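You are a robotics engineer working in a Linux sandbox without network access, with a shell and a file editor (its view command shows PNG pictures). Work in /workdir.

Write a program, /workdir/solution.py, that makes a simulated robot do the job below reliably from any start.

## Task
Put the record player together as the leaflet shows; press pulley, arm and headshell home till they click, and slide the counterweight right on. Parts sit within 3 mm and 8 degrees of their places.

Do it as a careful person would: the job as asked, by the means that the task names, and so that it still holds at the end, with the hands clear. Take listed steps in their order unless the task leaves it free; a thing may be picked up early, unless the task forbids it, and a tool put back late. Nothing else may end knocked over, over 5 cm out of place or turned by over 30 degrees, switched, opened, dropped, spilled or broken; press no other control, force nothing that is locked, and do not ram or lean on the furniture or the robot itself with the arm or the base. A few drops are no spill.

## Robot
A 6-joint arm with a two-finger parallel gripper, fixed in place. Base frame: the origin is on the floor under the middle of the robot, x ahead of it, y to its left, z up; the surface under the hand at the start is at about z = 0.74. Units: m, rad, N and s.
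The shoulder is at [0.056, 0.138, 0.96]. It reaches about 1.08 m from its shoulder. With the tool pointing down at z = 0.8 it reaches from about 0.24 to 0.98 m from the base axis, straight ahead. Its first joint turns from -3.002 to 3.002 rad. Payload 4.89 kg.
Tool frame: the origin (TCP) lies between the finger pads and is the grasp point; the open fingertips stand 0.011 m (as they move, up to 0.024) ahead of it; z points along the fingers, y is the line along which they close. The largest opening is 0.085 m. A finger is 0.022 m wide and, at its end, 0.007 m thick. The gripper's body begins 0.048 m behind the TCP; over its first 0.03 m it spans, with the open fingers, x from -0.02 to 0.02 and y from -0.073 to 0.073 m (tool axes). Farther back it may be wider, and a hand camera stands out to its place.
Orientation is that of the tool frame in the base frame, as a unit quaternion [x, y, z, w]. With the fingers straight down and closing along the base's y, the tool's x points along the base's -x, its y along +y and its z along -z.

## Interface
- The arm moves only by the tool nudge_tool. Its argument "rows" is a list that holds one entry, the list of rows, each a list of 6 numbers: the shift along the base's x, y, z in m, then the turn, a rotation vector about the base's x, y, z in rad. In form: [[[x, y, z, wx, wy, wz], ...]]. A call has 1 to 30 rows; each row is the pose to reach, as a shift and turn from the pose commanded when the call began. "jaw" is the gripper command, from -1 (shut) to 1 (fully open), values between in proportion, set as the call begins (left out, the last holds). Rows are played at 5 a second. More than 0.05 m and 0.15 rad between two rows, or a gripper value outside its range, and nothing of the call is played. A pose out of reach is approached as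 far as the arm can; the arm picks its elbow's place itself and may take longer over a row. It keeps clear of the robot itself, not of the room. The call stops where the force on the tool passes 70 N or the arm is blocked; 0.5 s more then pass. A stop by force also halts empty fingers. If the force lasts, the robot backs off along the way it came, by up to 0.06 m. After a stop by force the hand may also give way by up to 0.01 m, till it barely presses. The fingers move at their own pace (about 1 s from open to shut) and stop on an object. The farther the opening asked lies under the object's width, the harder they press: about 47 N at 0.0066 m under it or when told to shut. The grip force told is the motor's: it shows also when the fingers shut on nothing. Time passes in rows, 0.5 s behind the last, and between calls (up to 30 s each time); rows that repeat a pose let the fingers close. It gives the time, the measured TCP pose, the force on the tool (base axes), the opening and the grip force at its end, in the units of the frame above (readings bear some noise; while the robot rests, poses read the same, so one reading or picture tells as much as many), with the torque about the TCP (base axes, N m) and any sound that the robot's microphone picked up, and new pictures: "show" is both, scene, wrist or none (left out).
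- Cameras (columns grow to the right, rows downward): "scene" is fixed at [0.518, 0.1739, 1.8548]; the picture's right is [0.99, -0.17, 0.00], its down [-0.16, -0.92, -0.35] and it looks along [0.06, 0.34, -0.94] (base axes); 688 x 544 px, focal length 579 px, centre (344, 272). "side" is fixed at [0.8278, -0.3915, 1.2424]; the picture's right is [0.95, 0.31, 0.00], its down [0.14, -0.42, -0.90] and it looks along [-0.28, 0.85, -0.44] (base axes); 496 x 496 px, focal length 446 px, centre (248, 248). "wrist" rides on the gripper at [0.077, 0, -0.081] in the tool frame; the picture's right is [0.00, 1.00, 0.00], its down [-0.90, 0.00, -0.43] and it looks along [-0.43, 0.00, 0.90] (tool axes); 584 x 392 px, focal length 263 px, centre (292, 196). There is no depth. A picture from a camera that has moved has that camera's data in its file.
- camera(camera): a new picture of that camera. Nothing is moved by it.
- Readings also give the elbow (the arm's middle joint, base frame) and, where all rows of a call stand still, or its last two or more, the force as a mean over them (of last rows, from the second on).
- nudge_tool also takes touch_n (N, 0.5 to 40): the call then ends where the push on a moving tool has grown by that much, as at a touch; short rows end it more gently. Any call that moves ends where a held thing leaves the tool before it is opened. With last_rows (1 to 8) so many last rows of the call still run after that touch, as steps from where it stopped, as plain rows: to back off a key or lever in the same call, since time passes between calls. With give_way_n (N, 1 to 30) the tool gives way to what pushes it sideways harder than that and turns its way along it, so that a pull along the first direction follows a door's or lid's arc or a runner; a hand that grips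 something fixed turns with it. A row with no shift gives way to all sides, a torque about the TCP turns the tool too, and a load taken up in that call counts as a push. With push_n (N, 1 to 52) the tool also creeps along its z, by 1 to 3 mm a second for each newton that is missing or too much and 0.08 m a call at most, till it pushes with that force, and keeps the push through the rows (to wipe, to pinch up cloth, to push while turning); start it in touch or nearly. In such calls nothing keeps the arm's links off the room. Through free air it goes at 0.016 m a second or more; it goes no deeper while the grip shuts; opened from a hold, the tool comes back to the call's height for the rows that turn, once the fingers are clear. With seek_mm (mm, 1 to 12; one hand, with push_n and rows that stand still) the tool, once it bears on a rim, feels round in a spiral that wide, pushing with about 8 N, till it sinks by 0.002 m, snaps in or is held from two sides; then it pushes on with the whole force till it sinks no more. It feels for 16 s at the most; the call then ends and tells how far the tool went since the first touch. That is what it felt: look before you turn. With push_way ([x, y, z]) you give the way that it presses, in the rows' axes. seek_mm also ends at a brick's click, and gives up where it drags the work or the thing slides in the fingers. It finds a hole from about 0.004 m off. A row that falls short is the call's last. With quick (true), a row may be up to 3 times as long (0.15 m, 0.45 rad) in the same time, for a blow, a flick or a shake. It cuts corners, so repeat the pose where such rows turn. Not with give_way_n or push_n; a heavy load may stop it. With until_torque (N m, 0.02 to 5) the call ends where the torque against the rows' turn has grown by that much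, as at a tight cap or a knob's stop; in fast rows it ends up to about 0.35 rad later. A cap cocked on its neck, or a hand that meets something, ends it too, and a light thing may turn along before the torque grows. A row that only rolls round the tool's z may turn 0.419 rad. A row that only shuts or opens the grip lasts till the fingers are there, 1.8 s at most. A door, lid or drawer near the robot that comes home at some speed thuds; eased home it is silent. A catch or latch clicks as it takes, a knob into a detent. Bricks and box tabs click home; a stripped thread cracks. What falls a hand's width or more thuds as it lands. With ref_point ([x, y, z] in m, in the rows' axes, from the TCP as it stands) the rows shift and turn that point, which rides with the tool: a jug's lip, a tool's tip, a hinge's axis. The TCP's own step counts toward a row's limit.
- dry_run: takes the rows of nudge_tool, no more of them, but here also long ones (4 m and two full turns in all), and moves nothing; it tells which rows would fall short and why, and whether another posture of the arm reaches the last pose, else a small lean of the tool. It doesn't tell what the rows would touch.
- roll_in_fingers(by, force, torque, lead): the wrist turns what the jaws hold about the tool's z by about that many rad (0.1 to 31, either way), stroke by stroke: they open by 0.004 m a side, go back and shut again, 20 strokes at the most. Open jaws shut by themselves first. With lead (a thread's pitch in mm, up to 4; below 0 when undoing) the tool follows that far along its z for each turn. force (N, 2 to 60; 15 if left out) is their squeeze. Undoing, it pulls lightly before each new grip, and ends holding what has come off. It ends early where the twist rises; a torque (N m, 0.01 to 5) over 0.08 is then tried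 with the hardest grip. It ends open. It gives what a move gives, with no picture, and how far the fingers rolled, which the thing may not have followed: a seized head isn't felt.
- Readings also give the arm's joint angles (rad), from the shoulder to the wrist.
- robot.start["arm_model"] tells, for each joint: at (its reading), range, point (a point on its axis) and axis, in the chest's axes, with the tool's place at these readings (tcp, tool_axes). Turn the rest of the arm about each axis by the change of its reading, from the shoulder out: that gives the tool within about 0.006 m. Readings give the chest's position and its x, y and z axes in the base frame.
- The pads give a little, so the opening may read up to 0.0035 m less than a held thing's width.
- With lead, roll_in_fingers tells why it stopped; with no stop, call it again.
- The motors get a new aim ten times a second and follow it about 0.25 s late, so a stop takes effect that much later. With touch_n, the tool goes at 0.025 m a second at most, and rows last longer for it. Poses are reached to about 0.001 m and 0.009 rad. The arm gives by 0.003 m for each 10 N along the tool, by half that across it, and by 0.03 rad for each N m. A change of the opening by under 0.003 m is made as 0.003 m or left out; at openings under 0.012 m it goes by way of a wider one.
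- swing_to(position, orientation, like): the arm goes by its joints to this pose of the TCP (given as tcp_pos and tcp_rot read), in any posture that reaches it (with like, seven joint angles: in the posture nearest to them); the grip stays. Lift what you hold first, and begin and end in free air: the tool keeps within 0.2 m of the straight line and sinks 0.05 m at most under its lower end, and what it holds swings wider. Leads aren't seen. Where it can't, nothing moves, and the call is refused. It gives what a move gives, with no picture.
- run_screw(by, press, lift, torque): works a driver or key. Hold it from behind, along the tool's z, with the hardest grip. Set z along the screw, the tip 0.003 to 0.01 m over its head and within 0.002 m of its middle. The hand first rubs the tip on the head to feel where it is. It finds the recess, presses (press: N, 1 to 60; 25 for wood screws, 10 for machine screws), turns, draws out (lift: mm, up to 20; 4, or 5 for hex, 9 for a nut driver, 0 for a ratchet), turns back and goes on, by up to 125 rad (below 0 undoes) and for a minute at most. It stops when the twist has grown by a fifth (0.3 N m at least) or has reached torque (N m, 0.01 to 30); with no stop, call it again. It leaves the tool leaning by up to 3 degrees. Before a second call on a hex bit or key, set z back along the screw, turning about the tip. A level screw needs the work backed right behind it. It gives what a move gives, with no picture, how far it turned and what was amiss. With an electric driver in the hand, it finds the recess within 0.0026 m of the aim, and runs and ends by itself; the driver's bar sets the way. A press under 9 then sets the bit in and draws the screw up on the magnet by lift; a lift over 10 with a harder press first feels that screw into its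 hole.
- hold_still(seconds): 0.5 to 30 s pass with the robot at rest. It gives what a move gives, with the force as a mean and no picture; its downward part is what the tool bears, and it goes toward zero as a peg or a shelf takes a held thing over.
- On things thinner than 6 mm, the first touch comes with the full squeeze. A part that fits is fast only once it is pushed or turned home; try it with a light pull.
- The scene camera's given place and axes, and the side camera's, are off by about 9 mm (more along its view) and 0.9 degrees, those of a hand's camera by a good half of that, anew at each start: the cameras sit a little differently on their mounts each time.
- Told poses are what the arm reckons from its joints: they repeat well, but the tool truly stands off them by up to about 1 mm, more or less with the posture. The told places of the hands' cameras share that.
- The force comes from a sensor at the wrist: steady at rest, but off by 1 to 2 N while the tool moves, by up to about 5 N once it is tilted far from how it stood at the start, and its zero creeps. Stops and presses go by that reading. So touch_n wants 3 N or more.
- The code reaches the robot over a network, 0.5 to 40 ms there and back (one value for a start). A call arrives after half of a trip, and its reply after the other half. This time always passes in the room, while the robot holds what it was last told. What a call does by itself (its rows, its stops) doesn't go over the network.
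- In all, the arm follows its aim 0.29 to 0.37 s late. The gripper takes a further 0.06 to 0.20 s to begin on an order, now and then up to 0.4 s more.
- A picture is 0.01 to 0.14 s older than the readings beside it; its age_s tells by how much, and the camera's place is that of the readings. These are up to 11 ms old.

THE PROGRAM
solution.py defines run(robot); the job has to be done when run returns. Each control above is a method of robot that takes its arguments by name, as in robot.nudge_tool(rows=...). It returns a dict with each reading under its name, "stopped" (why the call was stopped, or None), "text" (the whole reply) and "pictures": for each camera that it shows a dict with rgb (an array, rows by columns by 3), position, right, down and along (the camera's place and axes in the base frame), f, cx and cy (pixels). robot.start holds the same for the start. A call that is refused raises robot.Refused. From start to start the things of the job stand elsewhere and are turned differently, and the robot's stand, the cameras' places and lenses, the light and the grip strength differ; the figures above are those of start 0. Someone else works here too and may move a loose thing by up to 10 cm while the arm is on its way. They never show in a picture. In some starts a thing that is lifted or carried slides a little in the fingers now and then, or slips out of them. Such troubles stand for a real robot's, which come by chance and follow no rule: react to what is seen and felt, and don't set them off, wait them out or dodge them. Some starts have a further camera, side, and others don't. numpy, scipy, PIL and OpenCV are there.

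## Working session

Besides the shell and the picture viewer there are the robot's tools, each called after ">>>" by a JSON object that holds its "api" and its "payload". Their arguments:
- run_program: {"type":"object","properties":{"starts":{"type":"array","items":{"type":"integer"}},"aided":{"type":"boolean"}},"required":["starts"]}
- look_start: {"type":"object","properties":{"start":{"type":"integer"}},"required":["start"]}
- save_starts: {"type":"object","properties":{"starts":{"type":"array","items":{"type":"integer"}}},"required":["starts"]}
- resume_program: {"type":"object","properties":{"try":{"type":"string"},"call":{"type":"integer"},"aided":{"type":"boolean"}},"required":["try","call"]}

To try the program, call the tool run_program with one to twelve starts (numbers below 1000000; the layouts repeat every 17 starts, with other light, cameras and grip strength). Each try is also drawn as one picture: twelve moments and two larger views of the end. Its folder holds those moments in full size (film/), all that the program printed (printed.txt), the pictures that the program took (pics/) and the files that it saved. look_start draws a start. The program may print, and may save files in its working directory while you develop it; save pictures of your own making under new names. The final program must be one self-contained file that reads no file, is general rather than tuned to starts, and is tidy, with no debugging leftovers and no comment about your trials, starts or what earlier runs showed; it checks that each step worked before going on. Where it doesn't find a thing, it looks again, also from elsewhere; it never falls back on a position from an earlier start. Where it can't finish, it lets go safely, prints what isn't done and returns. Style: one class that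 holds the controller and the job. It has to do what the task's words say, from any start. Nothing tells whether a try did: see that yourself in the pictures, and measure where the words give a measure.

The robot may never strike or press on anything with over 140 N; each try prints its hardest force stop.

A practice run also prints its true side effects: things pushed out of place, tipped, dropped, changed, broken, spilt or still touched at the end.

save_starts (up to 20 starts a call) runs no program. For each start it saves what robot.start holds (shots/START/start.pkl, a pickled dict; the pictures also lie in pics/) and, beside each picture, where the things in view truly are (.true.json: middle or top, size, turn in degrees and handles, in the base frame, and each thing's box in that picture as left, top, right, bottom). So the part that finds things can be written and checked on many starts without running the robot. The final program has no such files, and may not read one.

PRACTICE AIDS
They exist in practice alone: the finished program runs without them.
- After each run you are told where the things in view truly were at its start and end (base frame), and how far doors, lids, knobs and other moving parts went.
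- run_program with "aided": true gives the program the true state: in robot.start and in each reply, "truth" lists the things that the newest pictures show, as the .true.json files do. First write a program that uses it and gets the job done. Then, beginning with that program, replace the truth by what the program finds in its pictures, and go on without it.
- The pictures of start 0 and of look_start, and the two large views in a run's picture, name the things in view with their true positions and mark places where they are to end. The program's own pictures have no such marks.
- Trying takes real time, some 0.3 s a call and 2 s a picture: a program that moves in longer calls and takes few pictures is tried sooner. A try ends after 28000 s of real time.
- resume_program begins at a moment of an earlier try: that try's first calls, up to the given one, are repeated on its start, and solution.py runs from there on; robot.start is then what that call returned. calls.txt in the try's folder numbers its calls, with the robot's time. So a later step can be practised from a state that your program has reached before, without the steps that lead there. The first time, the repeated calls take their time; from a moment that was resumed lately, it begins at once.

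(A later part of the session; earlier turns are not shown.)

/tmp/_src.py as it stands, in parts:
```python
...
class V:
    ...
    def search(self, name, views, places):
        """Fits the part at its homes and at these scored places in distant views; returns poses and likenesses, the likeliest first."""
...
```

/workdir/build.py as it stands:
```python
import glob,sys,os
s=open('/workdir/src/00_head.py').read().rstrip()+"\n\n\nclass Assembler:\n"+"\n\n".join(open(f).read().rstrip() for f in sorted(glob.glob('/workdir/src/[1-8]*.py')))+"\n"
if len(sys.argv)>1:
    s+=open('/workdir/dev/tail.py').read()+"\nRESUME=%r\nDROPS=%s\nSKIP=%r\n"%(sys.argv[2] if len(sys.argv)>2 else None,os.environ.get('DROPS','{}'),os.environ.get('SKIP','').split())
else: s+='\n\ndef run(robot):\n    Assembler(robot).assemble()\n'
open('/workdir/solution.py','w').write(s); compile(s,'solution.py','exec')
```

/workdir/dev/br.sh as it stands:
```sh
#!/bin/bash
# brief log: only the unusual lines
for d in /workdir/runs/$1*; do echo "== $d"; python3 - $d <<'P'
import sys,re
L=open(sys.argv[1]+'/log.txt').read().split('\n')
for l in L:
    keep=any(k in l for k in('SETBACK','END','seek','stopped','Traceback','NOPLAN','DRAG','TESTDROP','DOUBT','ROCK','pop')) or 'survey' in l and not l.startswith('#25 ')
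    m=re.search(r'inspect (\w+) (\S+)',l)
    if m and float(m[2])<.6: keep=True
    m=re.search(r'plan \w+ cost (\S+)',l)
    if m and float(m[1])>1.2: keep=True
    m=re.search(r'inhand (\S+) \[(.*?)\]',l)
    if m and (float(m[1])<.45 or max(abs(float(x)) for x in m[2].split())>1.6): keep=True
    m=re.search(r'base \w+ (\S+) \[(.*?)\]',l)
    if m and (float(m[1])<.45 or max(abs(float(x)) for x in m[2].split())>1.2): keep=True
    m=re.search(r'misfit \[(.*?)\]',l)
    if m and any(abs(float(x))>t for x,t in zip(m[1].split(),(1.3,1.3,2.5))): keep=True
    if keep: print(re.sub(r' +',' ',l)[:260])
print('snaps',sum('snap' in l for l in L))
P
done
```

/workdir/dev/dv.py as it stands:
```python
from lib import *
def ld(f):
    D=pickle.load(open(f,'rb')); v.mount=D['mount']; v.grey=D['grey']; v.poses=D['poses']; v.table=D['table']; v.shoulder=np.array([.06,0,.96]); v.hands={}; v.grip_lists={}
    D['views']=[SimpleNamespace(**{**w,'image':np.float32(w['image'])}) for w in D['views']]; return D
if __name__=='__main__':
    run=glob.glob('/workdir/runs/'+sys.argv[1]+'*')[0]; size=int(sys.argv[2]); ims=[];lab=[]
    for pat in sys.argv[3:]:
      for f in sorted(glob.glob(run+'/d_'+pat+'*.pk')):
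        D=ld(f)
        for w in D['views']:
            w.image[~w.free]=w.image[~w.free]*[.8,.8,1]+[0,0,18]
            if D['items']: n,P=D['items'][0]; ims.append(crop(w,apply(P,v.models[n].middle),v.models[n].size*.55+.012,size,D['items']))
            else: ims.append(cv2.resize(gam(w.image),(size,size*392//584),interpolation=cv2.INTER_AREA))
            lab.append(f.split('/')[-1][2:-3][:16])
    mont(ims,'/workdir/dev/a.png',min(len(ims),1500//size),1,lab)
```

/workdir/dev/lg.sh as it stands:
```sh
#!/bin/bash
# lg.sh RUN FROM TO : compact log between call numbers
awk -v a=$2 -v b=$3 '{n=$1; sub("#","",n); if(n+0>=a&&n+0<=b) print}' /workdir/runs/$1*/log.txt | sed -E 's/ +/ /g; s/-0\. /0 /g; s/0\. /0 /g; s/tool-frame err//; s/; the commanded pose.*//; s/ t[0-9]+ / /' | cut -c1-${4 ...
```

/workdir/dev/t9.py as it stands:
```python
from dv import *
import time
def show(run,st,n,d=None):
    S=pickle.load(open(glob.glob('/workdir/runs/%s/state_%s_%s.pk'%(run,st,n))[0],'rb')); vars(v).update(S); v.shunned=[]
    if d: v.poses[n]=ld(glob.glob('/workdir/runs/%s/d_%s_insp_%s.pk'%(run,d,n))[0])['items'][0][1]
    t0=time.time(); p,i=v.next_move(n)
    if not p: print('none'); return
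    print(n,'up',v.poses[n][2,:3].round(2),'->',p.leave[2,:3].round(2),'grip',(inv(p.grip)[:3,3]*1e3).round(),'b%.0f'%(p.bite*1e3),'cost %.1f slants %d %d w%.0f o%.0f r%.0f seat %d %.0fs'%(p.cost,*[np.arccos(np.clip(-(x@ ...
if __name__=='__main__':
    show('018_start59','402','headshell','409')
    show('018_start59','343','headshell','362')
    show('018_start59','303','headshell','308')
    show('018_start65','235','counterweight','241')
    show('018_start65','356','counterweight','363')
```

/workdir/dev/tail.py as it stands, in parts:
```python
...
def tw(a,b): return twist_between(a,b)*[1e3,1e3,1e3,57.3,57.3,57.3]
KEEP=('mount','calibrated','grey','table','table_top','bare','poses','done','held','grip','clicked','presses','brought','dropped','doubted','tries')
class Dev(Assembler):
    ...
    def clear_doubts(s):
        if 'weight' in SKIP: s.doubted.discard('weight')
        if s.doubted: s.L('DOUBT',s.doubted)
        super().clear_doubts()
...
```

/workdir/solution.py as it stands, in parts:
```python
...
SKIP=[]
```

```bash
cd /workdir/dev; sed -i "s/v.shunned=\[\]$/v.shunned=[]; v.put_downs=dict.fromkeys(SEATS,0); v.hands={}; v.grip_lists={}; v.shoulder=np.array([.06,0,.96])/" t9.py; export OMP_NUM_THREADS=1 OPENBLAS_NUM_THREADS=1; python3 t9.py; ls /workdir/runs/018_start64/ | grep -E "d_3[3-9]" | head -30; grep -E "plan|SETBACK|inspect|TESTDROP|NOPLAN|DRAG|stock" /workdir/runs/018_start64/log.txt | cut -c1-150 | tail -22 | head -14
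```

```text
headshell up [-0.  0. -1.] -> [0. 1. 0.] grip [26. -0. 13.] b9 cost 3.0 slants 29 59 w16 o32 r32 seat 0 4s
headshell up [-0. -0. -1.] -> [-0.    0.97 -0.23] grip [-23.   0.  14.] b8 cost 2.9 slants 30 46 w16 o32 r32 seat 0 25s
headshell up [-0.04 -0.01  1.  ] -> [0. 0. 1.] grip [-18.   0.  20.] b7 cost 0.2 slants 2 0 w17 o33 r33 seat 1 2s
counterweight up [ 0. -1.  0.] -> [ 0.97  0.26 -0.  ] grip [-0.  0. 17.] b9 cost 0.9 slants 15 21 w30 o46 r46 seat 1 2s
counterweight up [0. 0. 1.] -> [1. 0. 0.] grip [-6.  0. 20.] b8 cost 2.6 slants 59 30 w30 o46 r46 seat 0 7s
d_331_hand_headshell.pk
d_339_insp_headshell.pk
d_348_pick_headshell.pk
d_360_insp_headshell.pk
d_374_insp_headshell.pk
d_399_survey.pk
#635 t1528 inspect headshell 0.38 [609.6 341.1 783.9] up [-0.65, 0.31, 0.69] truth d[ 91.6 -61.9  28.9] tilt 90
#641 t1539 inspect headshell 0.24 [591.3  61.4 793.1] up [-0.63, 0.05, 0.77] truth d[  73.3 -341.6   38.1] tilt 90
#647 t1548 inspect headshell 0.24 [600.   33.5 795.7] up [-0.15, 0.04, 0.99] truth d[  82.  -369.5   40.7] tilt 90
#647 t1548 SETBACK the headshell is not to be seen
#655 t1561 inspect headshell 0.07 [469.  408.5 746.2] up [-0.63, 0.16, 0.76] truth d[-49.    5.5  -8.8] tilt 90
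#669 t1614 inspect headshell 0.19 [757.  261.2 778.6] up [-0.15, 0.06, 0.99] truth d[ 239.  -141.8   23.6] tilt 90
#675 t1624 inspect headshell 0.26 [816.6 326.6 782. ] up [-0.65, 0.05, 0.75] truth d[298.6 -76.4  27. ] tilt 90
#707 t1716 inspect headshell 0.21 [1101.1  153.4  748.6] up [-0.57, 0.18, 0.8] truth d[ 583.1 -249.6   -6.4] tilt 90
#713 t1727 inspect headshell 0.39 [609.8 341.9 783.6] up [-0.61, 0.33, 0.72] truth d[ 91.8 -61.1  28.6] tilt 90
#719 t1742 inspect headshell 0.32 [1107.1  299.2  746. ] up [-0.64, -0.41, 0.65] truth d[ 589.1 -103.8   -9. ] tilt 90
#725 t1755 inspect headshell 0.24 [ 999.2 -238.3  747. ] up [0.3, 0.01, -0.95] truth d[ 481.2 -641.3   -8. ] tilt 90
#731 t1766 inspect headshell 0.35 [586.6  28.  793.9] up [-0.64, -0.03, 0.77] truth d[  68.6 -375.    38.9] tilt 90
#737 t1776 inspect headshell 0.24 [567.2 -92.7 792.3] up [-0.61, -0.01, 0.79] truth d[  49.2 -495.7   37.3] tilt 90
#743 t1788 inspect headshell 0.21 [1094.5  149.6  750.5] up [-0.58, 0.03, 0.81] truth d[ 576.5 -253.4   -4.5] tilt 90
```

```bash
cd /workdir; sed -i "s/'doubted','tries')/'doubted','tries','put_downs')/" dev/tail.py; python3 build.py dev; tail -3 solution.py
```

```text
RESUME=None
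DROPS={}
SKIP=[]
```

>>> {"api": "run_program", "payload": {"starts": [81,82,83,84,86], "aided": true}}

```text
start 81: the program ran to its end; ended at 788 s after 376 calls; force stops 0; side effects: none; picture: runs/019_start81/film.png
truly, at the start (base frame, m): walnut plinth middle [0.458, -0.03, 0.793], turned -3.0 degrees; spoked platter middle [0.58, 0.319, 0.775], turned -94.0 degrees; cork mat middle [0.795, 0.305, 0.771], turned -94.0 degrees; spindle hub middle [0.679, -0.113, 0.767], turned -69.0 degrees; idler wheel middle [0.612, -0.273, 0.763], turned -86.0 degrees; spindle weight middle [0.806, -0.262, 0.767], turned -57.0 degrees; counterweight middle [0.772, -0.336, 0.766], turned -86.0 degrees; motor pulley middle [0.405, -0.204, 0.747], turned 45.0 degrees; pickup arm middle [0.704, -0.46, 0.758], turned -72.0 degrees; headshell middle [0.616, -0.354, 0.759], turned -86.0 degrees; peg stand middle [0.688, 0.312, 0.76], turned -94.0 degrees; record player leaflet middle [0.98, -0.052, 0.873], turned -89.0 degrees; parts board middle [0.673, -0.344, 0.762], turned -86.0 degrees
truly, at the end (base frame, m): walnut plinth middle [0.458, -0.03, 0.793], turned -3.0 degrees; spoked platter middle [0.418, -0.028, 0.819], turned 177.0 degrees; cork mat middle [0.418, -0.027, 0.825], turned 177.0 degrees; spindle hub middle [0.418, -0.028, 0.813], turned -59.0 degrees; idler wheel middle [0.39, 0.004, 0.806], turned -93.0 degrees; spindle weight middle [0.418, -0.028, 0.844], turned -62.0 degrees; counterweight middle [0.57, 0.052, 0.844], turned -4.0 degrees; motor pulley middle [0.372, 0.024, 0.805], turned 101.0 degrees; pickup arm middle [0.566, -0.018, 0.834], turned -4.0 degrees; headshell middle [0.566, -0.128, 0.841], turned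 -4.0 degrees
The record player is assembled.

start 82: the program ran to its end; ended at 809 s after 383 calls; force stops 0; side effects: none; picture: runs/019_start82/film.png
truly, at the start (base frame, m): walnut plinth middle [0.426, -0.142, 0.793], turned 92.0 degrees; spoked platter middle [0.44, 0.22, 0.775], turned -90.0 degrees; cork mat middle [0.656, 0.221, 0.771], turned -90.0 degrees; spindle hub middle [0.788, -0.3, 0.767], turned -136.0 degrees; idler wheel middle [0.515, -0.428, 0.763], turned -79.0 degrees; spindle weight middle [0.732, -0.207, 0.757], turned -172.0 degrees; counterweight middle [0.681, -0.474, 0.766], turned -79.0 degrees; motor pulley middle [0.58, -0.216, 0.747], turned -73.0 degrees; pickup arm middle [0.745, -0.562, 0.758], turned -67.0 degrees; headshell middle [0.528, -0.509, 0.759], turned -79.0 degrees
truly, at the end (base frame, m): walnut plinth middle [0.426, -0.142, 0.793], turned 92.0 degrees; spoked platter middle [0.428, -0.181, 0.819], turned -178.0 degrees; cork mat middle [0.428, -0.181, 0.825], turned -178.0 degrees; spindle hub middle [0.428, -0.181, 0.813], turned 136.0 degrees; idler wheel middle [0.399, -0.212, 0.806], turned -163.0 degrees; spindle weight middle [0.428, -0.181, 0.844], turned 175.0 degrees; counterweight middle [0.335, -0.035, 0.844], turned -89.0 degrees; motor pulley middle [0.38, -0.232, 0.805], turned -130.0 degrees; pickup arm middle [0.405, -0.035, 0.834], turned 91.0 degrees; headshell middle [0.516, -0.026, 0.84], turned 91.0 degrees; peg stand middle [0.548, 0.22, 0.76], turned -90.0 degrees
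The record player is assembled.

start 83: the program ran to its end; ended at 1134 s after 540 calls; force stops 0; side effects: none; picture: runs/019_start83/film.png
truly, at the start (base frame, m): walnut plinth middle [0.619, -0.174, 0.793], turned 28.0 degrees; spoked platter middle [0.516, 0.127, 0.775], turned -94.0 degrees; cork mat middle [0.732, 0.114, 0.771], turned -94.0 degrees; spindle hub middle [0.9, -0.326, 0.767], turned 165.0 degrees; idler wheel middle [0.595, -0.41, 0.763], turned -90.0 degrees; spindle weight middle [0.688, -0.456, 0.767], turned -127.0 degrees; counterweight middle [0.75, -0.485, 0.766], turned -90.0 degrees; motor pulley middle [0.375, -0.331, 0.747], turned -63.0 degrees; pickup arm middle [0.689, -0.627, 0.754], turned -136.0 degrees; headshell middle [0.593, -0.492, 0.759], turned -90.0 degrees; peg stand middle [0.624, 0.121, 0.76], turned -94.0 degrees
truly, at the end (base frame, m): walnut plinth middle [0.619, -0.174, 0.793], turned 28.0 degrees; spoked platter middle [0.584, -0.192, 0.819], turned -152.0 degrees; cork mat middle [0.584, -0.192, 0.825], turned -152.0 degrees; spindle hub middle [0.584, -0.193, 0.813], turned 58.0 degrees; idler wheel middle [0.544, -0.18, 0.806], turned -57.0 degrees; spindle weight middle [0.584, -0.193, 0.844], turned -114.0 degrees; counterweight middle [0.674, -0.046, 0.844], turned -152.0 degrees; motor pulley middle [0.518, -0.172, 0.805], turned -36.0 degrees; pickup arm middle [0.707, -0.108, 0.834], turned 28.0 degrees; headshell middle [0.765, -0.202, 0.841], turned 28.0 degrees; peg stand middle [0.624, 0.12, 0.76], turned -94.0 degrees
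Setback: the arm slipped out of the fingers.
Setback: the arm slipped out of the fingers.
Setback: the counterweight slipped out of the fingers.
Setback: the counterweight slipped out of the fingers.
The record player is assembled.

start 84: the program ran to its end; ended at 752 s after 384 calls; force stops 0; side effects: none; picture: runs/019_start84/film.png
truly, at the start (base frame, m): walnut plinth middle [0.608, 0.351, 0.793], turned -46.0 degrees; spoked platter middle [0.382, 0.553, 0.775], turned -38.0 degrees; cork mat middle [0.514, 0.724, 0.771], turned -38.0 degrees; spindle hub middle [0.538, 0.133, 0.767], turned -53.0 degrees; idler wheel middle [0.75, 0.1, 0.763], turned -45.0 degrees; spindle weight middle [0.866, 0.211, 0.767], turned -45.0 degrees; counterweight middle [0.913, 0.156, 0.766], turned -45.0 degrees; motor pulley middle [0.503, 0.092, 0.747], turned 95.0 degrees; pickup arm middle [0.899, 0.077, 0.76], turned -59.0 degrees; headshell middle [0.806, 0.041, 0.759], turned -45.0 degrees; peg stand middle [0.448, 0.638, 0.76], turned -38.0 degrees
truly, at the end (base frame, m): walnut plinth middle [0.608, 0.351, 0.793], turned -46.0 degrees; spoked platter middle [0.58, 0.38, 0.819], turned -46.0 degrees; cork mat middle [0.58, 0.379, 0.825], turned -46.0 degrees; spindle hub middle [0.58, 0.38, 0.813], turned 23.0 degrees; idler wheel middle [0.581, 0.421, 0.806], turned 39.0 degrees; spindle weight middle [0.581, 0.379, 0.844], turned -23.0 degrees; counterweight middle [0.746, 0.334, 0.844], turned -46.0 degrees; motor pulley middle [0.581, 0.449, 0.805], turned 140.0 degrees; pickup arm middle [0.696, 0.286, 0.834], turned -46.0 degrees; headshell middle [0.621, 0.204, 0.841], turned -46.0 degrees
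The record player is assembled.

start 86: the program ran to its end; ended at 812 s after 400 calls; force stops 0; side effects: none; picture: runs/019_start86/film.png
truly, at the start (base frame, m): walnut plinth middle [0.519, 0.048, 0.793], turned 13.0 degrees; spoked platter middle [0.614, 0.357, 0.775], turned -85.0 degrees; cork mat middle [0.829, 0.376, 0.771], turned -85.0 degrees; spindle hub middle [0.837, -0.375, 0.767], turned -88.0 degrees; idler wheel middle [0.588, -0.193, 0.763], turned -93.0 degrees; spindle weight middle [0.768, -0.178, 0.767], turned -138.0 degrees; counterweight middle [0.739, -0.276, 0.766], turned -93.0 degrees; motor pulley middle [0.457, -0.253, 0.747], turned -155.0 degrees; pickup arm middle [0.673, -0.348, 0.771], turned -93.0 degrees; headshell middle [0.582, -0.275, 0.759], turned -93.0 degrees; peg stand middle [0.722, 0.366, 0.76], turned -85.0 degrees
truly, at the end (base frame, m): walnut plinth middle [0.519, 0.048, 0.793], turned 13.0 degrees; spoked platter middle [0.481, 0.039, 0.819], turned -167.0 degrees; cork mat middle [0.48, 0.039, 0.825], turned -167.0 degrees; spindle hub middle [0.481, 0.039, 0.813], turned -104.0 degrees; idler wheel middle [0.445, 0.061, 0.806], turned -92.0 degrees; spindle weight middle [0.481, 0.039, 0.844], turned -125.0 degrees; counterweight middle [0.604, 0.159, 0.844], turned 14.0 degrees; motor pulley middle [0.422, 0.075, 0.805], turned -126.0 degrees; pickup arm middle [0.62, 0.091, 0.834], turned 14.0 degrees; headshell middle [0.653, -0.015, 0.841], turned 14.0 degrees
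Setback: the fingers did not close on the pulley as they should.
The record player is assembled.
```

```bash
cd /workdir; dev/br.sh 019 | cut -c1-200
```

```text
== /workdir/runs/019_start81
 #351 t746 {'touch_n': 6} n13 p[ 559. -129.8 863.4] F[ 0.1 -1.2 -0.3] w17.2 heard: snap | stopped in row 13: touch
#358 t758 DOUBT {'weight', 'counterweight', 'arm'}
#376 t788 END ['pulley', 'idler', 'hub', 'platter', 'mat', 'weight', 'arm', 'counterweight', 'headshell'] real 918 {'nudge_tool': (262, 518), 'camera': (114, 43)}
snaps 3
== /workdir/runs/019_start82
#26 t53 survey 0
#270 t581 inhand 0.93 [ 0.2 1.2 0.4 -1.8 -0.5 0.5] tool-frame err was[-0.8 -0.7 1. ] now[-0.7 0.3 0.9] tilt 2 est 2
#299 t642 inspect arm 1.03 [405.2 -33.7 833.5] up [-0.0, 0.0, 1.0] truth d[0.2 0.3 0.5] tilt 1 misfit [-0.4 1.4 1. ]
 #360 t774 {'touch_n': 6} n13 p[517.8 -32.6 863. ] F[ 0.7 0.1 -0.2] w17.7 heard: snap | stopped in row 12: touch
#367 t784 DOUBT {'weight', 'arm', 'counterweight'}
#383 t809 END ['pulley', 'idler', 'hub', 'platter', 'mat', 'weight', 'arm', 'counterweight', 'headshell'] real 937 {'nudge_tool': (269, 546), 'camera': (114, 44)}
snaps 3
== /workdir/runs/019_start83
#77 t193 inspect pulley 0.85 [ 516.9 -172.3 807.4] up [0.0, 0.0, 1.0] truth d[-1.1 -0.3 1.4] tilt 0 misfit [1.5 0.7 0. ]
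#150 t335 inspect hub 0.99 [ 583.5 -193. 812.2] up [0.0, -0.0, 1.0] truth d[-0.5 -1. -0.8] tilt 0 misfit [-1.4 0.2 0. ]
#150 t335 base plinth 0.64 [ 0.2 -0. -0.1 0. 0. 0. ] then misfit [-1.4 0.3 0. ]
#265 t563 inhand 0.42 [-0.4 -0.6 0.1 -1.5 0. -0.1] tool-frame err was[ 0.1 0.2 -1.1] now[-0.3 -0.4 -0.7] tilt 88 est 88
 #285 t600 {} n22 p[618. 300.7 796.1] F[ 1.7 -1.4 1.4] w0.0 stopped in row 8: the held thing left the tool; the commanded pose is now the measured one
#286 t601 SETBACK the arm slipped out of the fingers
 #306 t644 {} n22 p[648.3 247.4 796. ] F[ 0.7 -0.6 1. ] w0.0 stopped in row 10: the held thing left the tool; the commanded pose is now the measured one
#307 t645 SETBACK the arm slipped out of the fingers
#362 t795 inhand 0.96 [-1.2 -0.1 1.1 2.3 -1.1 0. ] tool-frame err was[ 1.7 -1.2 -1.8] now[ 0.4 -1.5 0.4] tilt 1 est 2
#375 t825 inspect arm 0.95 [650.4 -75. 834.6] up [-0.01, 0.06, 1.0] truth d[-0.6 -1. 1.6] tilt 4 misfit [ 1.2 2.4 118.9]
#375 t825 base plinth 0.69 [-0.2 -0.3 -0. -0. 0. 0.1] then misfit [ 1.2 1.9 119. ]
 #433 t932 {} n3 p[ 750.1 -486.5 807.3] F[-0.4 -0.8 -0.4] w0.0 stopped in row 3: the held thing left the tool; the commanded pose is now the measured one
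#434 t933 SETBACK the counterweight slipped out of the fingers
 #451 t964 {} n3 p[ 750. -486.6 806.1] F[-0.1 0. -0.6] w0.0 stopped in row 3: the held thing left the tool; the commanded pose is now the measured one
#452 t965 SETBACK the counterweight slipped out of the fingers
 #481 t1028 {'push_n': 10, 'seek_mm': 3} n3 p[673.9 -46.5 861.5] F[-0.1 0.8 -0.4] w29.7 the tool went since the first touch: [0.0147, -0.0271, 0.0013] | stopped in row 3: it sank and bears again, or i
#491 t1043 inspect counterweight 0.59 [673.3 -47.2 844.8] up [1.0, 0.0, 0.0] truth d[-0.7 -1.2 0.8] tilt 90 misfit [-0.2 0.7 0.5]
 #515 t1094 {'touch_n': 6} n14 p[ 758.9 -206.7 865.2] F[ 0.6 -1.2 0.4] w17.6 heard: snap | stopped in row 14: touch
#522 t1104 DOUBT {'counterweight', 'arm', 'weight'}
#540 t1134 END ['pulley', 'idler', 'hub', 'platter', 'mat', 'weight', 'arm', 'counterweight', 'headshell'] real 1216 {'nudge_tool': (385, 733), 'camera': (150, 57), 'hold_still': (5, 8)}
snaps 3
== /workdir/runs/019_start84
#154 t325 inspect hub 1.01 [581.2 379.1 812.7] up [0.0, 0.0, 1.0] truth d[ 1.2 -0.9 -0.3] tilt 0 misfit [-1.4 0.1 0.1]
#154 t325 base plinth 0.75 [-0. -0.2 0. -0. 0. -0. ] then misfit [-1.4 0.4 0.1]
#175 t362 inhand 0.51 [ 1.6 -0.1 3. 0. 1.8 0.2] tool-frame err was[-0. -0.2 -7.4] now[ 1.5 -0.4 -4.4] tilt 0 est 2
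#179 t372 ROCK 3.5
#180 t374 ROCK -7.0
#181 t378 ROCK 3.5
 #360 t716 {'touch_n': 6} n13 p[616.5 208.2 865. ] F[-0.7 -0.6 -0.7] w17.5 heard: snap | stopped in row 13: touch
#367 t726 DOUBT {'arm', 'counterweight', 'weight'}
#384 t752 END ['pulley', 'idler', 'hub', 'platter', 'mat', 'weight', 'arm', 'counterweight', 'headshell'] real 913 {'nudge_tool': (271, 528), 'camera': (113, 42)}
snaps 3
== /workdir/runs/019_start86
#24 t43 survey 0
#58 t154 SETBACK the fingers did not close on the pulley as they should
#66 t164 inspect pulley 0.07 [ 476.6 -246.7 744.5] up [-1.0, 0.0, 0.0] truth d[ 61.6 -23.7 -2.5] tilt 0
#103 t234 inspect pulley 0.86 [421.6 75.4 806.5] up [0.0, -0.0, 1.0] truth d[-0.4 0.4 0.5] tilt 0 misfit [1.4 0.1 0.1]
#179 t384 inspect hub 1.00 [480.4 39.6 811.3] up [0.0, -0.0, 1.0] truth d[ 0.4 0.6 -1.7] tilt 0 misfit [-1.4 0.3 0.1]
#179 t384 base plinth 0.76 [ 0.2 0.1 -0. -0. 0. -0.1] then misfit [-1.4 0.2 0.1]
 #374 t770 {'touch_n': 6} n13 p[646.7 -16.9 863.5] F[ 0.5 -1.5 -1.7] w17.5 heard: snap | stopped in row 13: touch
#382 t783 DOUBT {'weight', 'counterweight', 'arm'}
#400 t812 END ['pulley', 'idler', 'hub', 'platter', 'mat', 'weight', 'arm', 'counterweight', 'headshell'] real 903 {'nudge_tool': (276, 523), 'camera': (124, 45)}
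snaps 3
```

View /workdir/runs/019_start83/film.png

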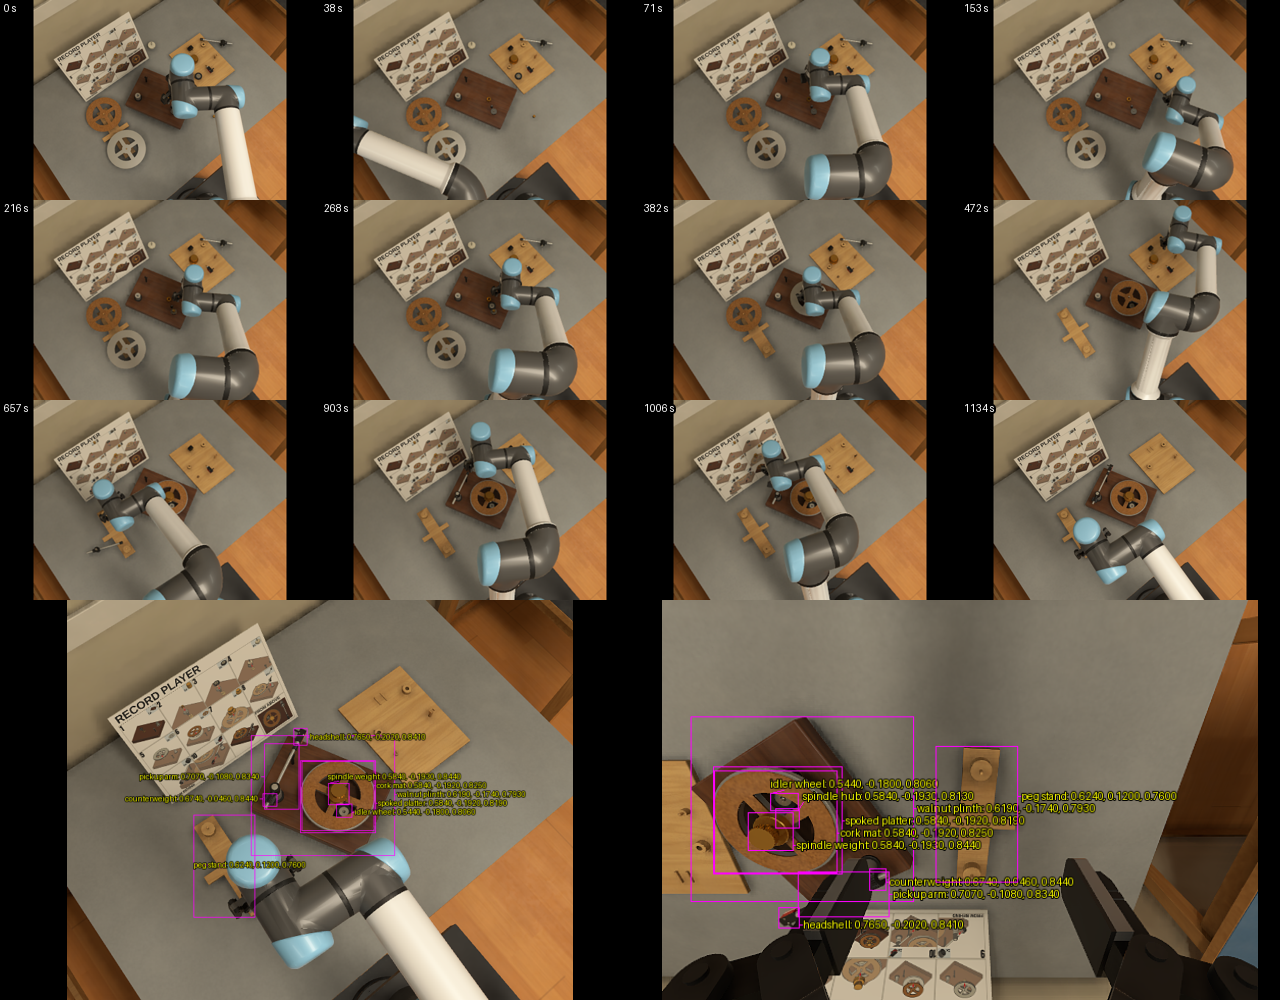

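```bash
cd /workdir; cat > dev/mstat.py <<'E'
import sys,glob,re,numpy as np
np.set_printoptions(precision=1,suppress=True,linewidth=170)
R={}
for pre in sys.argv[1:]:
  for f in glob.glob('/workdir/runs/%s*/log.txt'%pre):
    last=None; fin={}
    L=open(f).read().split('\n')
    if not any('END' in l and 'headshell' in l for l in L): continue
    for l in L:
        m=re.search(r'inspect (\w+) (\S+)',l)
        if m: last=(m[1],float(m[2]))
        m=re.search(r'then misfit \[(.*?)\]',l)
        if m: fin.setdefault(last[0],[]).append([float(x) for x in m[1].split()]+[last[1]])
    for n,x in fin.items(): R.setdefault(n,[]).append(x[-1])
for n,x in R.items():
    x=np.array(x); print(n,len(x),'mean',x.mean(0),'min',x.min(0),'max',x.max(0),'lmin %.2f'%x[:,3].min())
E
python3 dev/mstat.py 013 014 017 019; dev/lg.sh 019_start83 455 492 200
```

```text
pulley 7 mean [-0.3  0.2  0.1  0.8] min [-0.5  0.1  0.   0.8] max [0.  0.2 0.1 0.9] lmin 0.81
idler 7 mean [-0.1  0.4  0.1  0.9] min [-0.3  0.2  0.   0.9] max [0.  0.6 0.1 1. ] lmin 0.91
hub 7 mean [-0.4  0.3  0.1  1. ] min [-1.4  0.1  0.   1. ] max [0.4 0.4 0.3 1.1] lmin 0.98
platter 7 mean [-0.4  0.4  0.3  1.2] min [-0.6  0.1  0.1  1.2] max [-0.2  0.6  0.5  1.2] lmin 1.16
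mat 7 mean [-0.4  0.4  0.2  1.1] min [-0.7  0.2  0.1  1.1] max [-0.3  0.7  0.2  1.1] lmin 1.10
weight 7 mean [-0.3  0.5  0.1  0.8] min [-0.7  0.1  0.   0.8] max [-0.1  0.8  0.1  0.8] lmin 0.79
arm 7 mean [-0.6  0.3  0.4  1. ] min [-1.1  0.1  0.1  0.9] max [-0.1  0.6  1.   1. ] lmin 0.92
counterweight 7 mean [-0.2  0.1  0.2  0.7] min [-0.4  0.1  0.1  0.6] max [0.  0.3 0.3 0.7] lmin 0.60
headshell 7 mean [0.1 0.3 0.4 0.7] min [-0.2  0.1  0.1  0.7] max [1.1 0.5 0.6 0.8] lmin 0.70
#458 inspect counterweight 0.82 [ 750 -486.3 765.7] up [1.0, -0.0, -0.01] truth d[0 -0.3 -1.3] tilt 90
#458 plan counterweight grip [0 0 17.] b6 cost 0.2 slants 0 0 w30 o46 r46 seat 1 3s
#465 creep short 0.1 [-0.5 0.1 0.8]
#466 creep short -0.0 [-0.2 0.5 0.8]
#469 pick counterweight l 0.94 w 29.7
#477 inhand 0.79 [-1.2 -0.2 -0.2 0 0.5 -0.1]  was[ 0.1 -0.8 0.4] now[-1.1 -1. 0.1] tilt 89 est 89
#477 base arm 0.58 [ 0.2 0 -0.4 0 0 -0.1] 
#479 creep short 34.0 [0.2 0.3 0.2]
 #480 {'push_n': 7} n4 p[659.1 -19.4 860.2] F[-3.6 5.4 3.6] w29.7 
 #481 {'push_n': 10, 'seek_mm': 3} n3 p[673.9 -46.5 861.5] F[-0.1 0.8 -0.4] w29.7 the tool went since the first touch: [0.0147, -0.0271, 0.0013] | stopped in row 3: it sank and bears again, or is held
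 #482 {'seconds': 1.0} n0 p[673.8 -46.5 861.3] F[ 0 -0.4 -0.7] w29.7 
#491 inspect counterweight 0.59 [673.3 -47.2 844.8] up [1.0, 0.0, 0.0] truth d[-0.7 -1.2 0.8] tilt 90 misfit [-0.2 0.7 0.5]
#491 base arm 0.77 [-0.2 0.1 0.6 -0.1 -0.1 0.1] then misfit [-0.3 0.2 0.6]
```

```bash
cd /workdir; SKIP="arm counterweight headshell" DROPS="{'pulley':1,'idler':1,'hub':2,'platter':2,'mat':2,'weight':2}" python3 build.py dev; python3 - <<'E'
s=open('/workdir/dev/tail.py').read()
s=s.replace("if 'weight' in SKIP: s.doubted.discard('weight')","s.doubted-=set(SKIP)")
open('/workdir/dev/tail.py','w').write(s)
E
SKIP="arm counterweight headshell" DROPS="{'pulley':1,'idler':1,'hub':2,'platter':2,'mat':2,'weight':2}" python3 build.py dev; tail -3 solution.py
```

```text
RESUME=None
DROPS={'pulley':1,'idler':1,'hub':2,'platter':2,'mat':2,'weight':2}
SKIP=['arm', 'counterweight', 'headshell']
```

>>> {"api": "run_program", "payload": {"starts": [87,88,89,91,92,93], "aided": true}}

```text
start 87: the program ran to its end; ended at 1019 s after 512 calls; force stops 0; side effects: none; picture: runs/020_start87/film.png
truly, at the start (base frame, m): walnut plinth middle [0.533, 0.046, 0.793], turned 94.0 degrees; spoked platter middle [0.573, 0.368, 0.775], turned -96.0 degrees; cork mat middle [0.788, 0.345, 0.771], turned -96.0 degrees; spindle hub middle [0.836, 0.072, 0.767], turned -91.0 degrees; idler wheel middle [0.62, -0.25, 0.763], turned -98.0 degrees; spindle weight middle [0.815, -0.271, 0.767], turned 135.0 degrees; counterweight middle [0.764, -0.344, 0.766], turned -98.0 degrees; motor pulley middle [0.449, -0.206, 0.747], turned 9.0 degrees; pickup arm middle [0.63, -0.447, 0.761], turned 172.0 degrees; headshell middle [0.608, -0.33, 0.759], turned -98.0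 degrees; parts board middle [0.665, -0.331, 0.762], turned -98.0 degrees
truly, at the end (base frame, m): walnut plinth middle [0.533, 0.045, 0.793], turned 94.0 degrees; spoked platter middle [0.535, 0.005, 0.819], turned 5.0 degrees; cork mat middle [0.535, 0.005, 0.825], turned -175.0 degrees; spindle hub middle [0.535, 0.005, 0.813], turned -22.0 degrees; idler wheel middle [0.508, -0.026, 0.806], turned 30.0 degrees; spindle weight middle [0.535, 0.005, 0.844], turned 174.0 degrees; counterweight middle [0.764, -0.344, 0.766], turned -98.0 degrees; motor pulley middle [0.49, -0.046, 0.805], turned -154.0 degrees; pickup arm middle [0.63, -0.447, 0.761], turned 172.0 degrees; headshell middle [0.608, -0.33, 0.759], turned -98.0 degrees
Setback: the pulley slipped out of the fingers.
Setback: the idler slipped out of the fingers.
Setback: the hub slipped out of the fingers.
Setback: the hub slipped out of the fingers.
Setback: the platter slipped out of the fingers.
Setback: the platter slipped out of the fingers.
Setback: the mat slipped out of the fingers.
Setback: the mat slipped out of the fingers.
Setback: the weight slipped out of the fingers.
Setback: the weight slipped out of the fingers.
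Not in place: arm, counterweight, headshell.

start 88: the program ran to its end; ended at 1949 s after 840 calls; force stops 0; side effects: none; picture: runs/020_start88/film.png
truly, at the start (base frame, m): walnut plinth middle [0.584, -0.01, 0.793], turned 6.0 degrees; spoked platter middle [0.643, 0.294, 0.775], turned -84.0 degrees; cork mat middle [0.858, 0.318, 0.771], turned -84.0 degrees; spindle hub middle [0.842, -0.388, 0.767], turned 158.0 degrees; idler wheel middle [0.591, -0.286, 0.763], turned -97.0 degrees; spindle weight middle [0.716, -0.202, 0.757], turned 44.0 degrees; counterweight middle [0.736, -0.378, 0.766], turned -97.0 degrees; motor pulley middle [0.536, -0.25, 0.757], turned 7.0 degrees; pickup arm middle [0.663, -0.46, 0.758], turned -87.0 degrees; headshell middle [0.579, -0.367, 0.759], turned -97.0 degrees; parts board middle [0.637, -0.367, 0.762], turned -97.0 degrees
truly, at the end (base frame, m): walnut plinth middle [0.584, -0.01, 0.793], turned 6.0 degrees; spoked platter middle [0.543, -0.015, 0.819], turned 95.0 degrees; cork mat middle [0.543, -0.015, 0.826], turned -175.0 degrees; spindle hub middle [0.543, -0.015, 0.813], turned 81.0 degrees; idler wheel middle [0.512, 0.012, 0.806], turned -47.0 degrees; spindle weight middle [0.646, 0.054, 0.817], turned 47.0 degrees; counterweight middle [0.736, -0.378, 0.766], turned -97.0 degrees; motor pulley middle [0.491, 0.03, 0.805], turned 58.0 degrees; pickup arm middle [0.663, -0.46, 0.758], turned -87.0 degrees; headshell middle [0.579, -0.367, 0.759], turned -97.0 degrees
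Setback: the pulley slipped out of the fingers.
Setback: the idler slipped out of the fingers.
Setback: the hub slipped out of the fingers.
Setback: the hub slipped out of the fingers.
Setback: the platter slipped out of the fingers.
Setback: the platter slipped out of the fingers.
Setback: the mat slipped out of the fingers.
Setback: the mat slipped out of the fingers.
Setback: the weight slipped out of the fingers.
Setback: the weight is not to be seen.
Setback: the weight is not to be seen.
Setback: the weight is not to be seen.
Not in place: weight, arm, counterweight, headshell.

start 89: the program ran to its end; ended at 1291 s after 613 calls; force stops 0; side effects: none; picture: runs/020_start89/film.png
truly, at the start (base frame, m): walnut plinth middle [0.589, -0.085, 0.793], turned -164.0 degrees; spoked platter middle [0.548, 0.2, 0.775], turned -82.0 degrees; cork mat middle [0.762, 0.23, 0.771], turned -82.0 degrees; spindle hub middle [0.707, -0.378, 0.777], turned -103.0 degrees; idler wheel middle [0.628, -0.352, 0.763], turned -87.0 degrees; spindle weight middle [0.808, -0.317, 0.767], turned -101.0 degrees; counterweight middle [0.786, -0.42, 0.766], turned -87.0 degrees; motor pulley middle [0.346, -0.296, 0.747], turned -156.0 degrees; pickup arm middle [0.791, -0.561, 0.754], turned -19.0 degrees; headshell middle [0.63, -0.434, 0.759], turned -87.0 degrees; peg stand middle [0.655, 0.215, 0.76], turned -82.0 degrees
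truly, at the end (base frame, m): walnut plinth middle [0.589, -0.086, 0.793], turned -164.0 degrees; spoked platter middle [0.628, -0.075, 0.819], turned -74.0 degrees; cork mat middle [0.628, -0.075, 0.825], turned 106.0 degrees; spindle hub middle [0.628, -0.075, 0.813], turned 177.0 degrees; idler wheel middle [0.664, -0.094, 0.806], turned -62.0 degrees; spindle weight middle [0.628, -0.075, 0.844], turned 41.0 degrees; counterweight middle [0.786, -0.42, 0.766], turned -87.0 degrees; motor pulley middle [0.688, -0.108, 0.805], turned -123.0 degrees; pickup arm middle [0.791, -0.561, 0.754], turned -19.0 degrees; headshell middle [0.63, -0.434, 0.759], turned -87.0 degrees; peg stand middle [0.654, 0.215, 0.76], turned -82.0 degrees
Setback: the pulley slipped out of the fingers.
Setback: the pulley slipped out of the fingers.
Setback: the idler slipped out of the fingers.
Setback: the hub slipped out of the fingers.
Setback: the hub slipped out of the fingers.
Setback: the platter slipped out of the fingers.
Setback: the platter slipped out of the fingers.
Setback: the platter slipped out of the fingers.
Setback: the mat slipped out of the fingers.
Setback: the mat slipped out of the fingers.
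Setback: the weight slipped out of the fingers.
Setback: the weight slipped out of the fingers.
Not in place: arm, counterweight, headshell.

start 91: the program ran to its end; ended at 820 s after 382 calls; force stops 0; side effects: none; picture: runs/020_start91/film.png
truly, at the start (base frame, m): walnut plinth middle [0.512, 0.016, 0.793], turned 174.0 degrees; spoked platter middle [0.516, 0.343, 0.775], turned -84.0 degrees; cork mat middle [0.731, 0.365, 0.771], turned -84.0 degrees; spindle hub middle [0.913, -0.287, 0.767], turned 147.0 degrees; idler wheel middle [0.584, -0.25, 0.763], turned -90.0 degrees; spindle weight middle [0.769, -0.216, 0.767], turned -4.0 degrees; counterweight middle [0.738, -0.326, 0.766], turned -90.0 degrees; motor pulley middle [0.463, -0.139, 0.747], turned 177.0 degrees; pickup arm middle [0.707, -0.434, 0.758], turned -33.0 degrees; headshell middle [0.581, -0.332, 0.759], turned -90.0 degrees; parts board middle [0.638, -0.325, 0.762], turned -90.0 degrees
truly, at the end (base frame, m): walnut plinth middle [0.512, 0.016, 0.793], turned 174.0 degrees; spoked platter middle [0.553, 0.012, 0.819], turned 84.0 degrees; cork mat middle [0.608, 0.019, 0.823], turned 173.0 degrees; spindle hub middle [0.553, 0.012, 0.813], turned 71.0 degrees; idler wheel middle [0.578, -0.021, 0.806], turned -61.0 degrees; spindle weight middle [0.768, -0.216, 0.767], turned -4.0 degrees; counterweight middle [0.738, -0.326, 0.766], turned -90.0 degrees; pickup arm middle [0.707, -0.433, 0.758], turned -33.0 degrees; headshell middle [0.581, -0.332, 0.759], turned -90.0 degrees
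Setback: the pulley slipped out of the fingers.
Setback: the idler slipped out of the fingers.
Setback: the hub slipped out of the fingers.
Setback: the hub slipped out of the fingers.
Setback: the platter slipped out of the fingers.
Setback: the mat slipped out of the fingers.
Setback: there is no way to grip the mat.
Setback: there is no way to grip the mat.
Setback: there is no way to grip the mat.
Not in place: mat, weight, arm, counterweight, headshell.

start 92: the program ran to its end; ended at 1298 s after 617 calls; force stops 0; side effects: none; picture: runs/020_start92/film.png
truly, at the start (base frame, m): walnut plinth middle [0.504, 0.317, 0.793], turned -134.0 degrees; spoked platter middle [0.242, 0.49, 0.775], turned -50.0 degrees; cork mat middle [0.408, 0.628, 0.771], turned -50.0 degrees; spindle hub middle [0.822, 0.188, 0.777], turned -10.0 degrees; idler wheel middle [0.732, 0.105, 0.763], turned -57.0 degrees; spindle weight middle [0.789, 0.353, 0.757], turned -7.0 degrees; counterweight middle [0.903, 0.126, 0.766], turned -57.0 degrees; motor pulley middle [0.725, 0.218, 0.747], turned 50.0 degrees; pickup arm middle [0.875, 0.031, 0.759], turned -62.0 degrees; headshell middle [0.775, 0.036, 0.759], turned -57.0 degrees; peg stand middle [0.325, 0.559, 0.76], turned -50.0 degrees
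truly, at the end (base frame, m): walnut plinth middle [0.504, 0.317, 0.793], turned -134.0 degrees; spoked platter middle [0.532, 0.344, 0.819], turned -135.0 degrees; cork mat middle [0.532, 0.345, 0.825], turned 137.0 degrees; spindle hub middle [0.532, 0.345, 0.813], turned -65.0 degrees; idler wheel middle [0.573, 0.345, 0.806], turned -104.0 degrees; spindle weight middle [0.532, 0.344, 0.844], turned 94.0 degrees; counterweight middle [0.903, 0.126, 0.766], turned -57.0 degrees; motor pulley middle [0.601, 0.346, 0.805], turned -36.0 degrees; pickup arm middle [0.875, 0.03, 0.759], turned -62.0 degrees; headshell middle [0.775, 0.035, 0.759], turned -57.0 degrees
Setback: the pulley is not where it was.
Setback: the pulley slipped out of the fingers.
Setback: the idler slipped out of the fingers.
Setback: the hub slipped out of the fingers.
Setback: the hub slipped out of the fingers.
Setback: the platter slipped out of the fingers.
Setback: the platter slipped out of the fingers.
Setback: the mat slipped out of the fingers.
Setback: the mat slipped out of the fingers.
Setback: the weight slipped out of the fingers.
Setback: the weight slipped out of the fingers.
Not in place: arm, counterweight, headshell.

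start 93: the program ran to its end; ended at 1421 s after 617 calls; force stops 0; side effects: none; picture: runs/020_start93/film.png
truly, at the start (base frame, m): walnut plinth middle [0.514, 0.564, 0.793], turned -55.0 degrees; spoked platter middle [0.256, 0.729, 0.775], turned -39.0 degrees; cork mat middle [0.392, 0.896, 0.771], turned -39.0 degrees; spindle hub middle [0.638, 0.351, 0.777], turned -6.0 degrees; idler wheel middle [0.687, 0.408, 0.763], turned -46.0 degrees; spindle weight middle [0.815, 0.56, 0.767], turned -63.0 degrees; counterweight middle [0.85, 0.462, 0.766], turned -46.0 degrees; motor pulley middle [0.586, 0.26, 0.747], turned -29.0 degrees; pickup arm middle [0.897, 0.31, 0.754], turned 33.0 degrees; headshell middle [0.742, 0.348, 0.759], turned -46.0 degrees
truly, at the end (base frame, m): walnut plinth middle [0.514, 0.564, 0.793], turned -55.0 degrees; spoked platter middle [0.491, 0.597, 0.819], turned -55.0 degrees; cork mat middle [0.442, 0.622, 0.824], turned -150.0 degrees; spindle hub middle [0.491, 0.597, 0.813], turned -27.0 degrees; idler wheel middle [0.499, 0.637, 0.806], turned 110.0 degrees; spindle weight middle [0.815, 0.56, 0.767], turned -63.0 degrees; counterweight middle [0.85, 0.462, 0.766], turned -46.0 degrees; motor pulley middle [0.503, 0.665, 0.805], turned 7.0 degrees; pickup arm middle [0.897, 0.31, 0.754], turned 33.0 degrees; headshell middle [0.742, 0.348, 0.759], turned -46.0 degrees
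Setback: the pulley slipped out of the fingers.
Setback: the idler slipped out of the fingers.
Setback: the hub slipped out of the fingers.
Setback: the hub slipped out of the fingers.
Setback: the hub slipped out of the fingers.
Setback: the hub slipped out of the fingers.
Setback: the platter slipped out of the fingers.
Setback: the platter slipped out of the fingers.
Setback: the mat slipped out of the fingers.
Setback: the mat slipped out of the fingers.
Setback: the mat slipped out of the fingers.
Setback: there is no way to grip the mat.
Setback: there is no way to grip the mat.
Not in place: mat, weight, arm, counterweight, headshell.
```

```bash
cd /workdir; for s in 88 91 93; do echo == $s; grep -E "plan|SETBACK|inspect|TESTDROP|NOPLAN|DRAG|dragged" runs/020_start$s/log.txt | sed 's/  */ /g' | cut -c1-150 | awk '/TESTDROP (mat|weight)/{c++} c>=1' | { if [ $s = 88 ]; then awk '/TESTDROP weight/{c++} c>=1' | head -8; else tail -14; fi; }; done
```

```text
== 88
#444 t952 TESTDROP weight [590.2 16. 915.8]
#447 t956 SETBACK the weight slipped out of the fingers
#455 t968 inspect weight 0.14 [562.1 -7. 851.3] up [-0.97, -0.0, -0.25] truth d[-83.9 -61. 34.3] tilt 50 misfit [ 28.3 19.5 104.5]
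#469 t1019 inspect weight 0.47 [652.8 54.9 809.4] up [-0.31, 0.01, 0.95] truth d[ 6.8 0.9 -7.6] tilt 50
#475 t1030 inspect weight 0.26 [638.5 294.7 756.4] up [-0.13, -0.01, 0.99] truth d[ -7.5 240.7 -60.6] tilt 50
#507 t1120 inspect weight 0.47 [642. 56.4 824.7] up [-0.18, 0.14, 0.97] truth d[-4. 2.4 7.7] tilt 50
#514 t1134 inspect weight 0.19 [ 856.3 -689.5 765.4] up [-0.98, -0.01, -0.2] truth d[ 210.3 -743.5 -51.6] tilt 50
#521 t1149 inspect weight 0.33 [864.4 321.2 756.6] up [0.32, -0.07, 0.94] truth d[218.4 267.2 -60.4] tilt 50
== 91
#357 t771 TESTDROP mat [605.1 16.2 872.8]
#360 t776 SETBACK the mat slipped out of the fingers
#368 t789 inspect mat 1.04 [607.2 18.6 822. ] up [-0.05, -0.03, 1.0] truth d[-0.8 -0.4 -1. ] tilt 3
#368 t789 NOPLAN mat 3s
#368 t789 DRAG mat
#368 t789 SETBACK there is no way to grip the mat
#374 t803 inspect mat 1.04 [606.8 18.7 822.1] up [-0.05, -0.03, 1.0] truth d[-1.2 -0.3 -0.9] tilt 3
#374 t803 NOPLAN mat 3s
#374 t803 DRAG mat
#374 t803 SETBACK there is no way to grip the mat
#380 t813 inspect mat 1.06 [606.8 18.9 822.1] up [-0.05, -0.03, 1.0] truth d[-1.2 -0.1 -0.9] tilt 3
#380 t813 NOPLAN mat 3s
#380 t813 DRAG mat
#380 t813 SETBACK there is no way to grip the mat
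== 93
#589 t1309 DRAG mat
#589 t1309 SETBACK there is no way to grip the mat
#595 t1323 inspect mat 1.04 [448. 629.6 823.7] up [0.0, -0.0, 1.0] truth d[-0. -0.4 -0.3] tilt 2
#595 t1323 NOPLAN mat 2s
#595 t1323 DRAG mat
#600 t1357 dragged
#605 t1366 inspect mat 1.06 [461.7 608.7 824.5] up [0.0, -0.0, 1.0] truth d[-0.3 -0.3 -0.5] tilt 1
#605 t1366 NOPLAN mat 2s
#605 t1366 DRAG mat
#610 t1403 dragged
#615 t1412 inspect mat 1.00 [442.1 621.2 823. ] up [0.0, -0.0, 1.0] truth d[ 0.1 -0.8 -1. ] tilt 2
#615 t1412 NOPLAN mat 3s
#615 t1412 DRAG mat
#615 t1412 SETBACK there is no way to grip the mat
```

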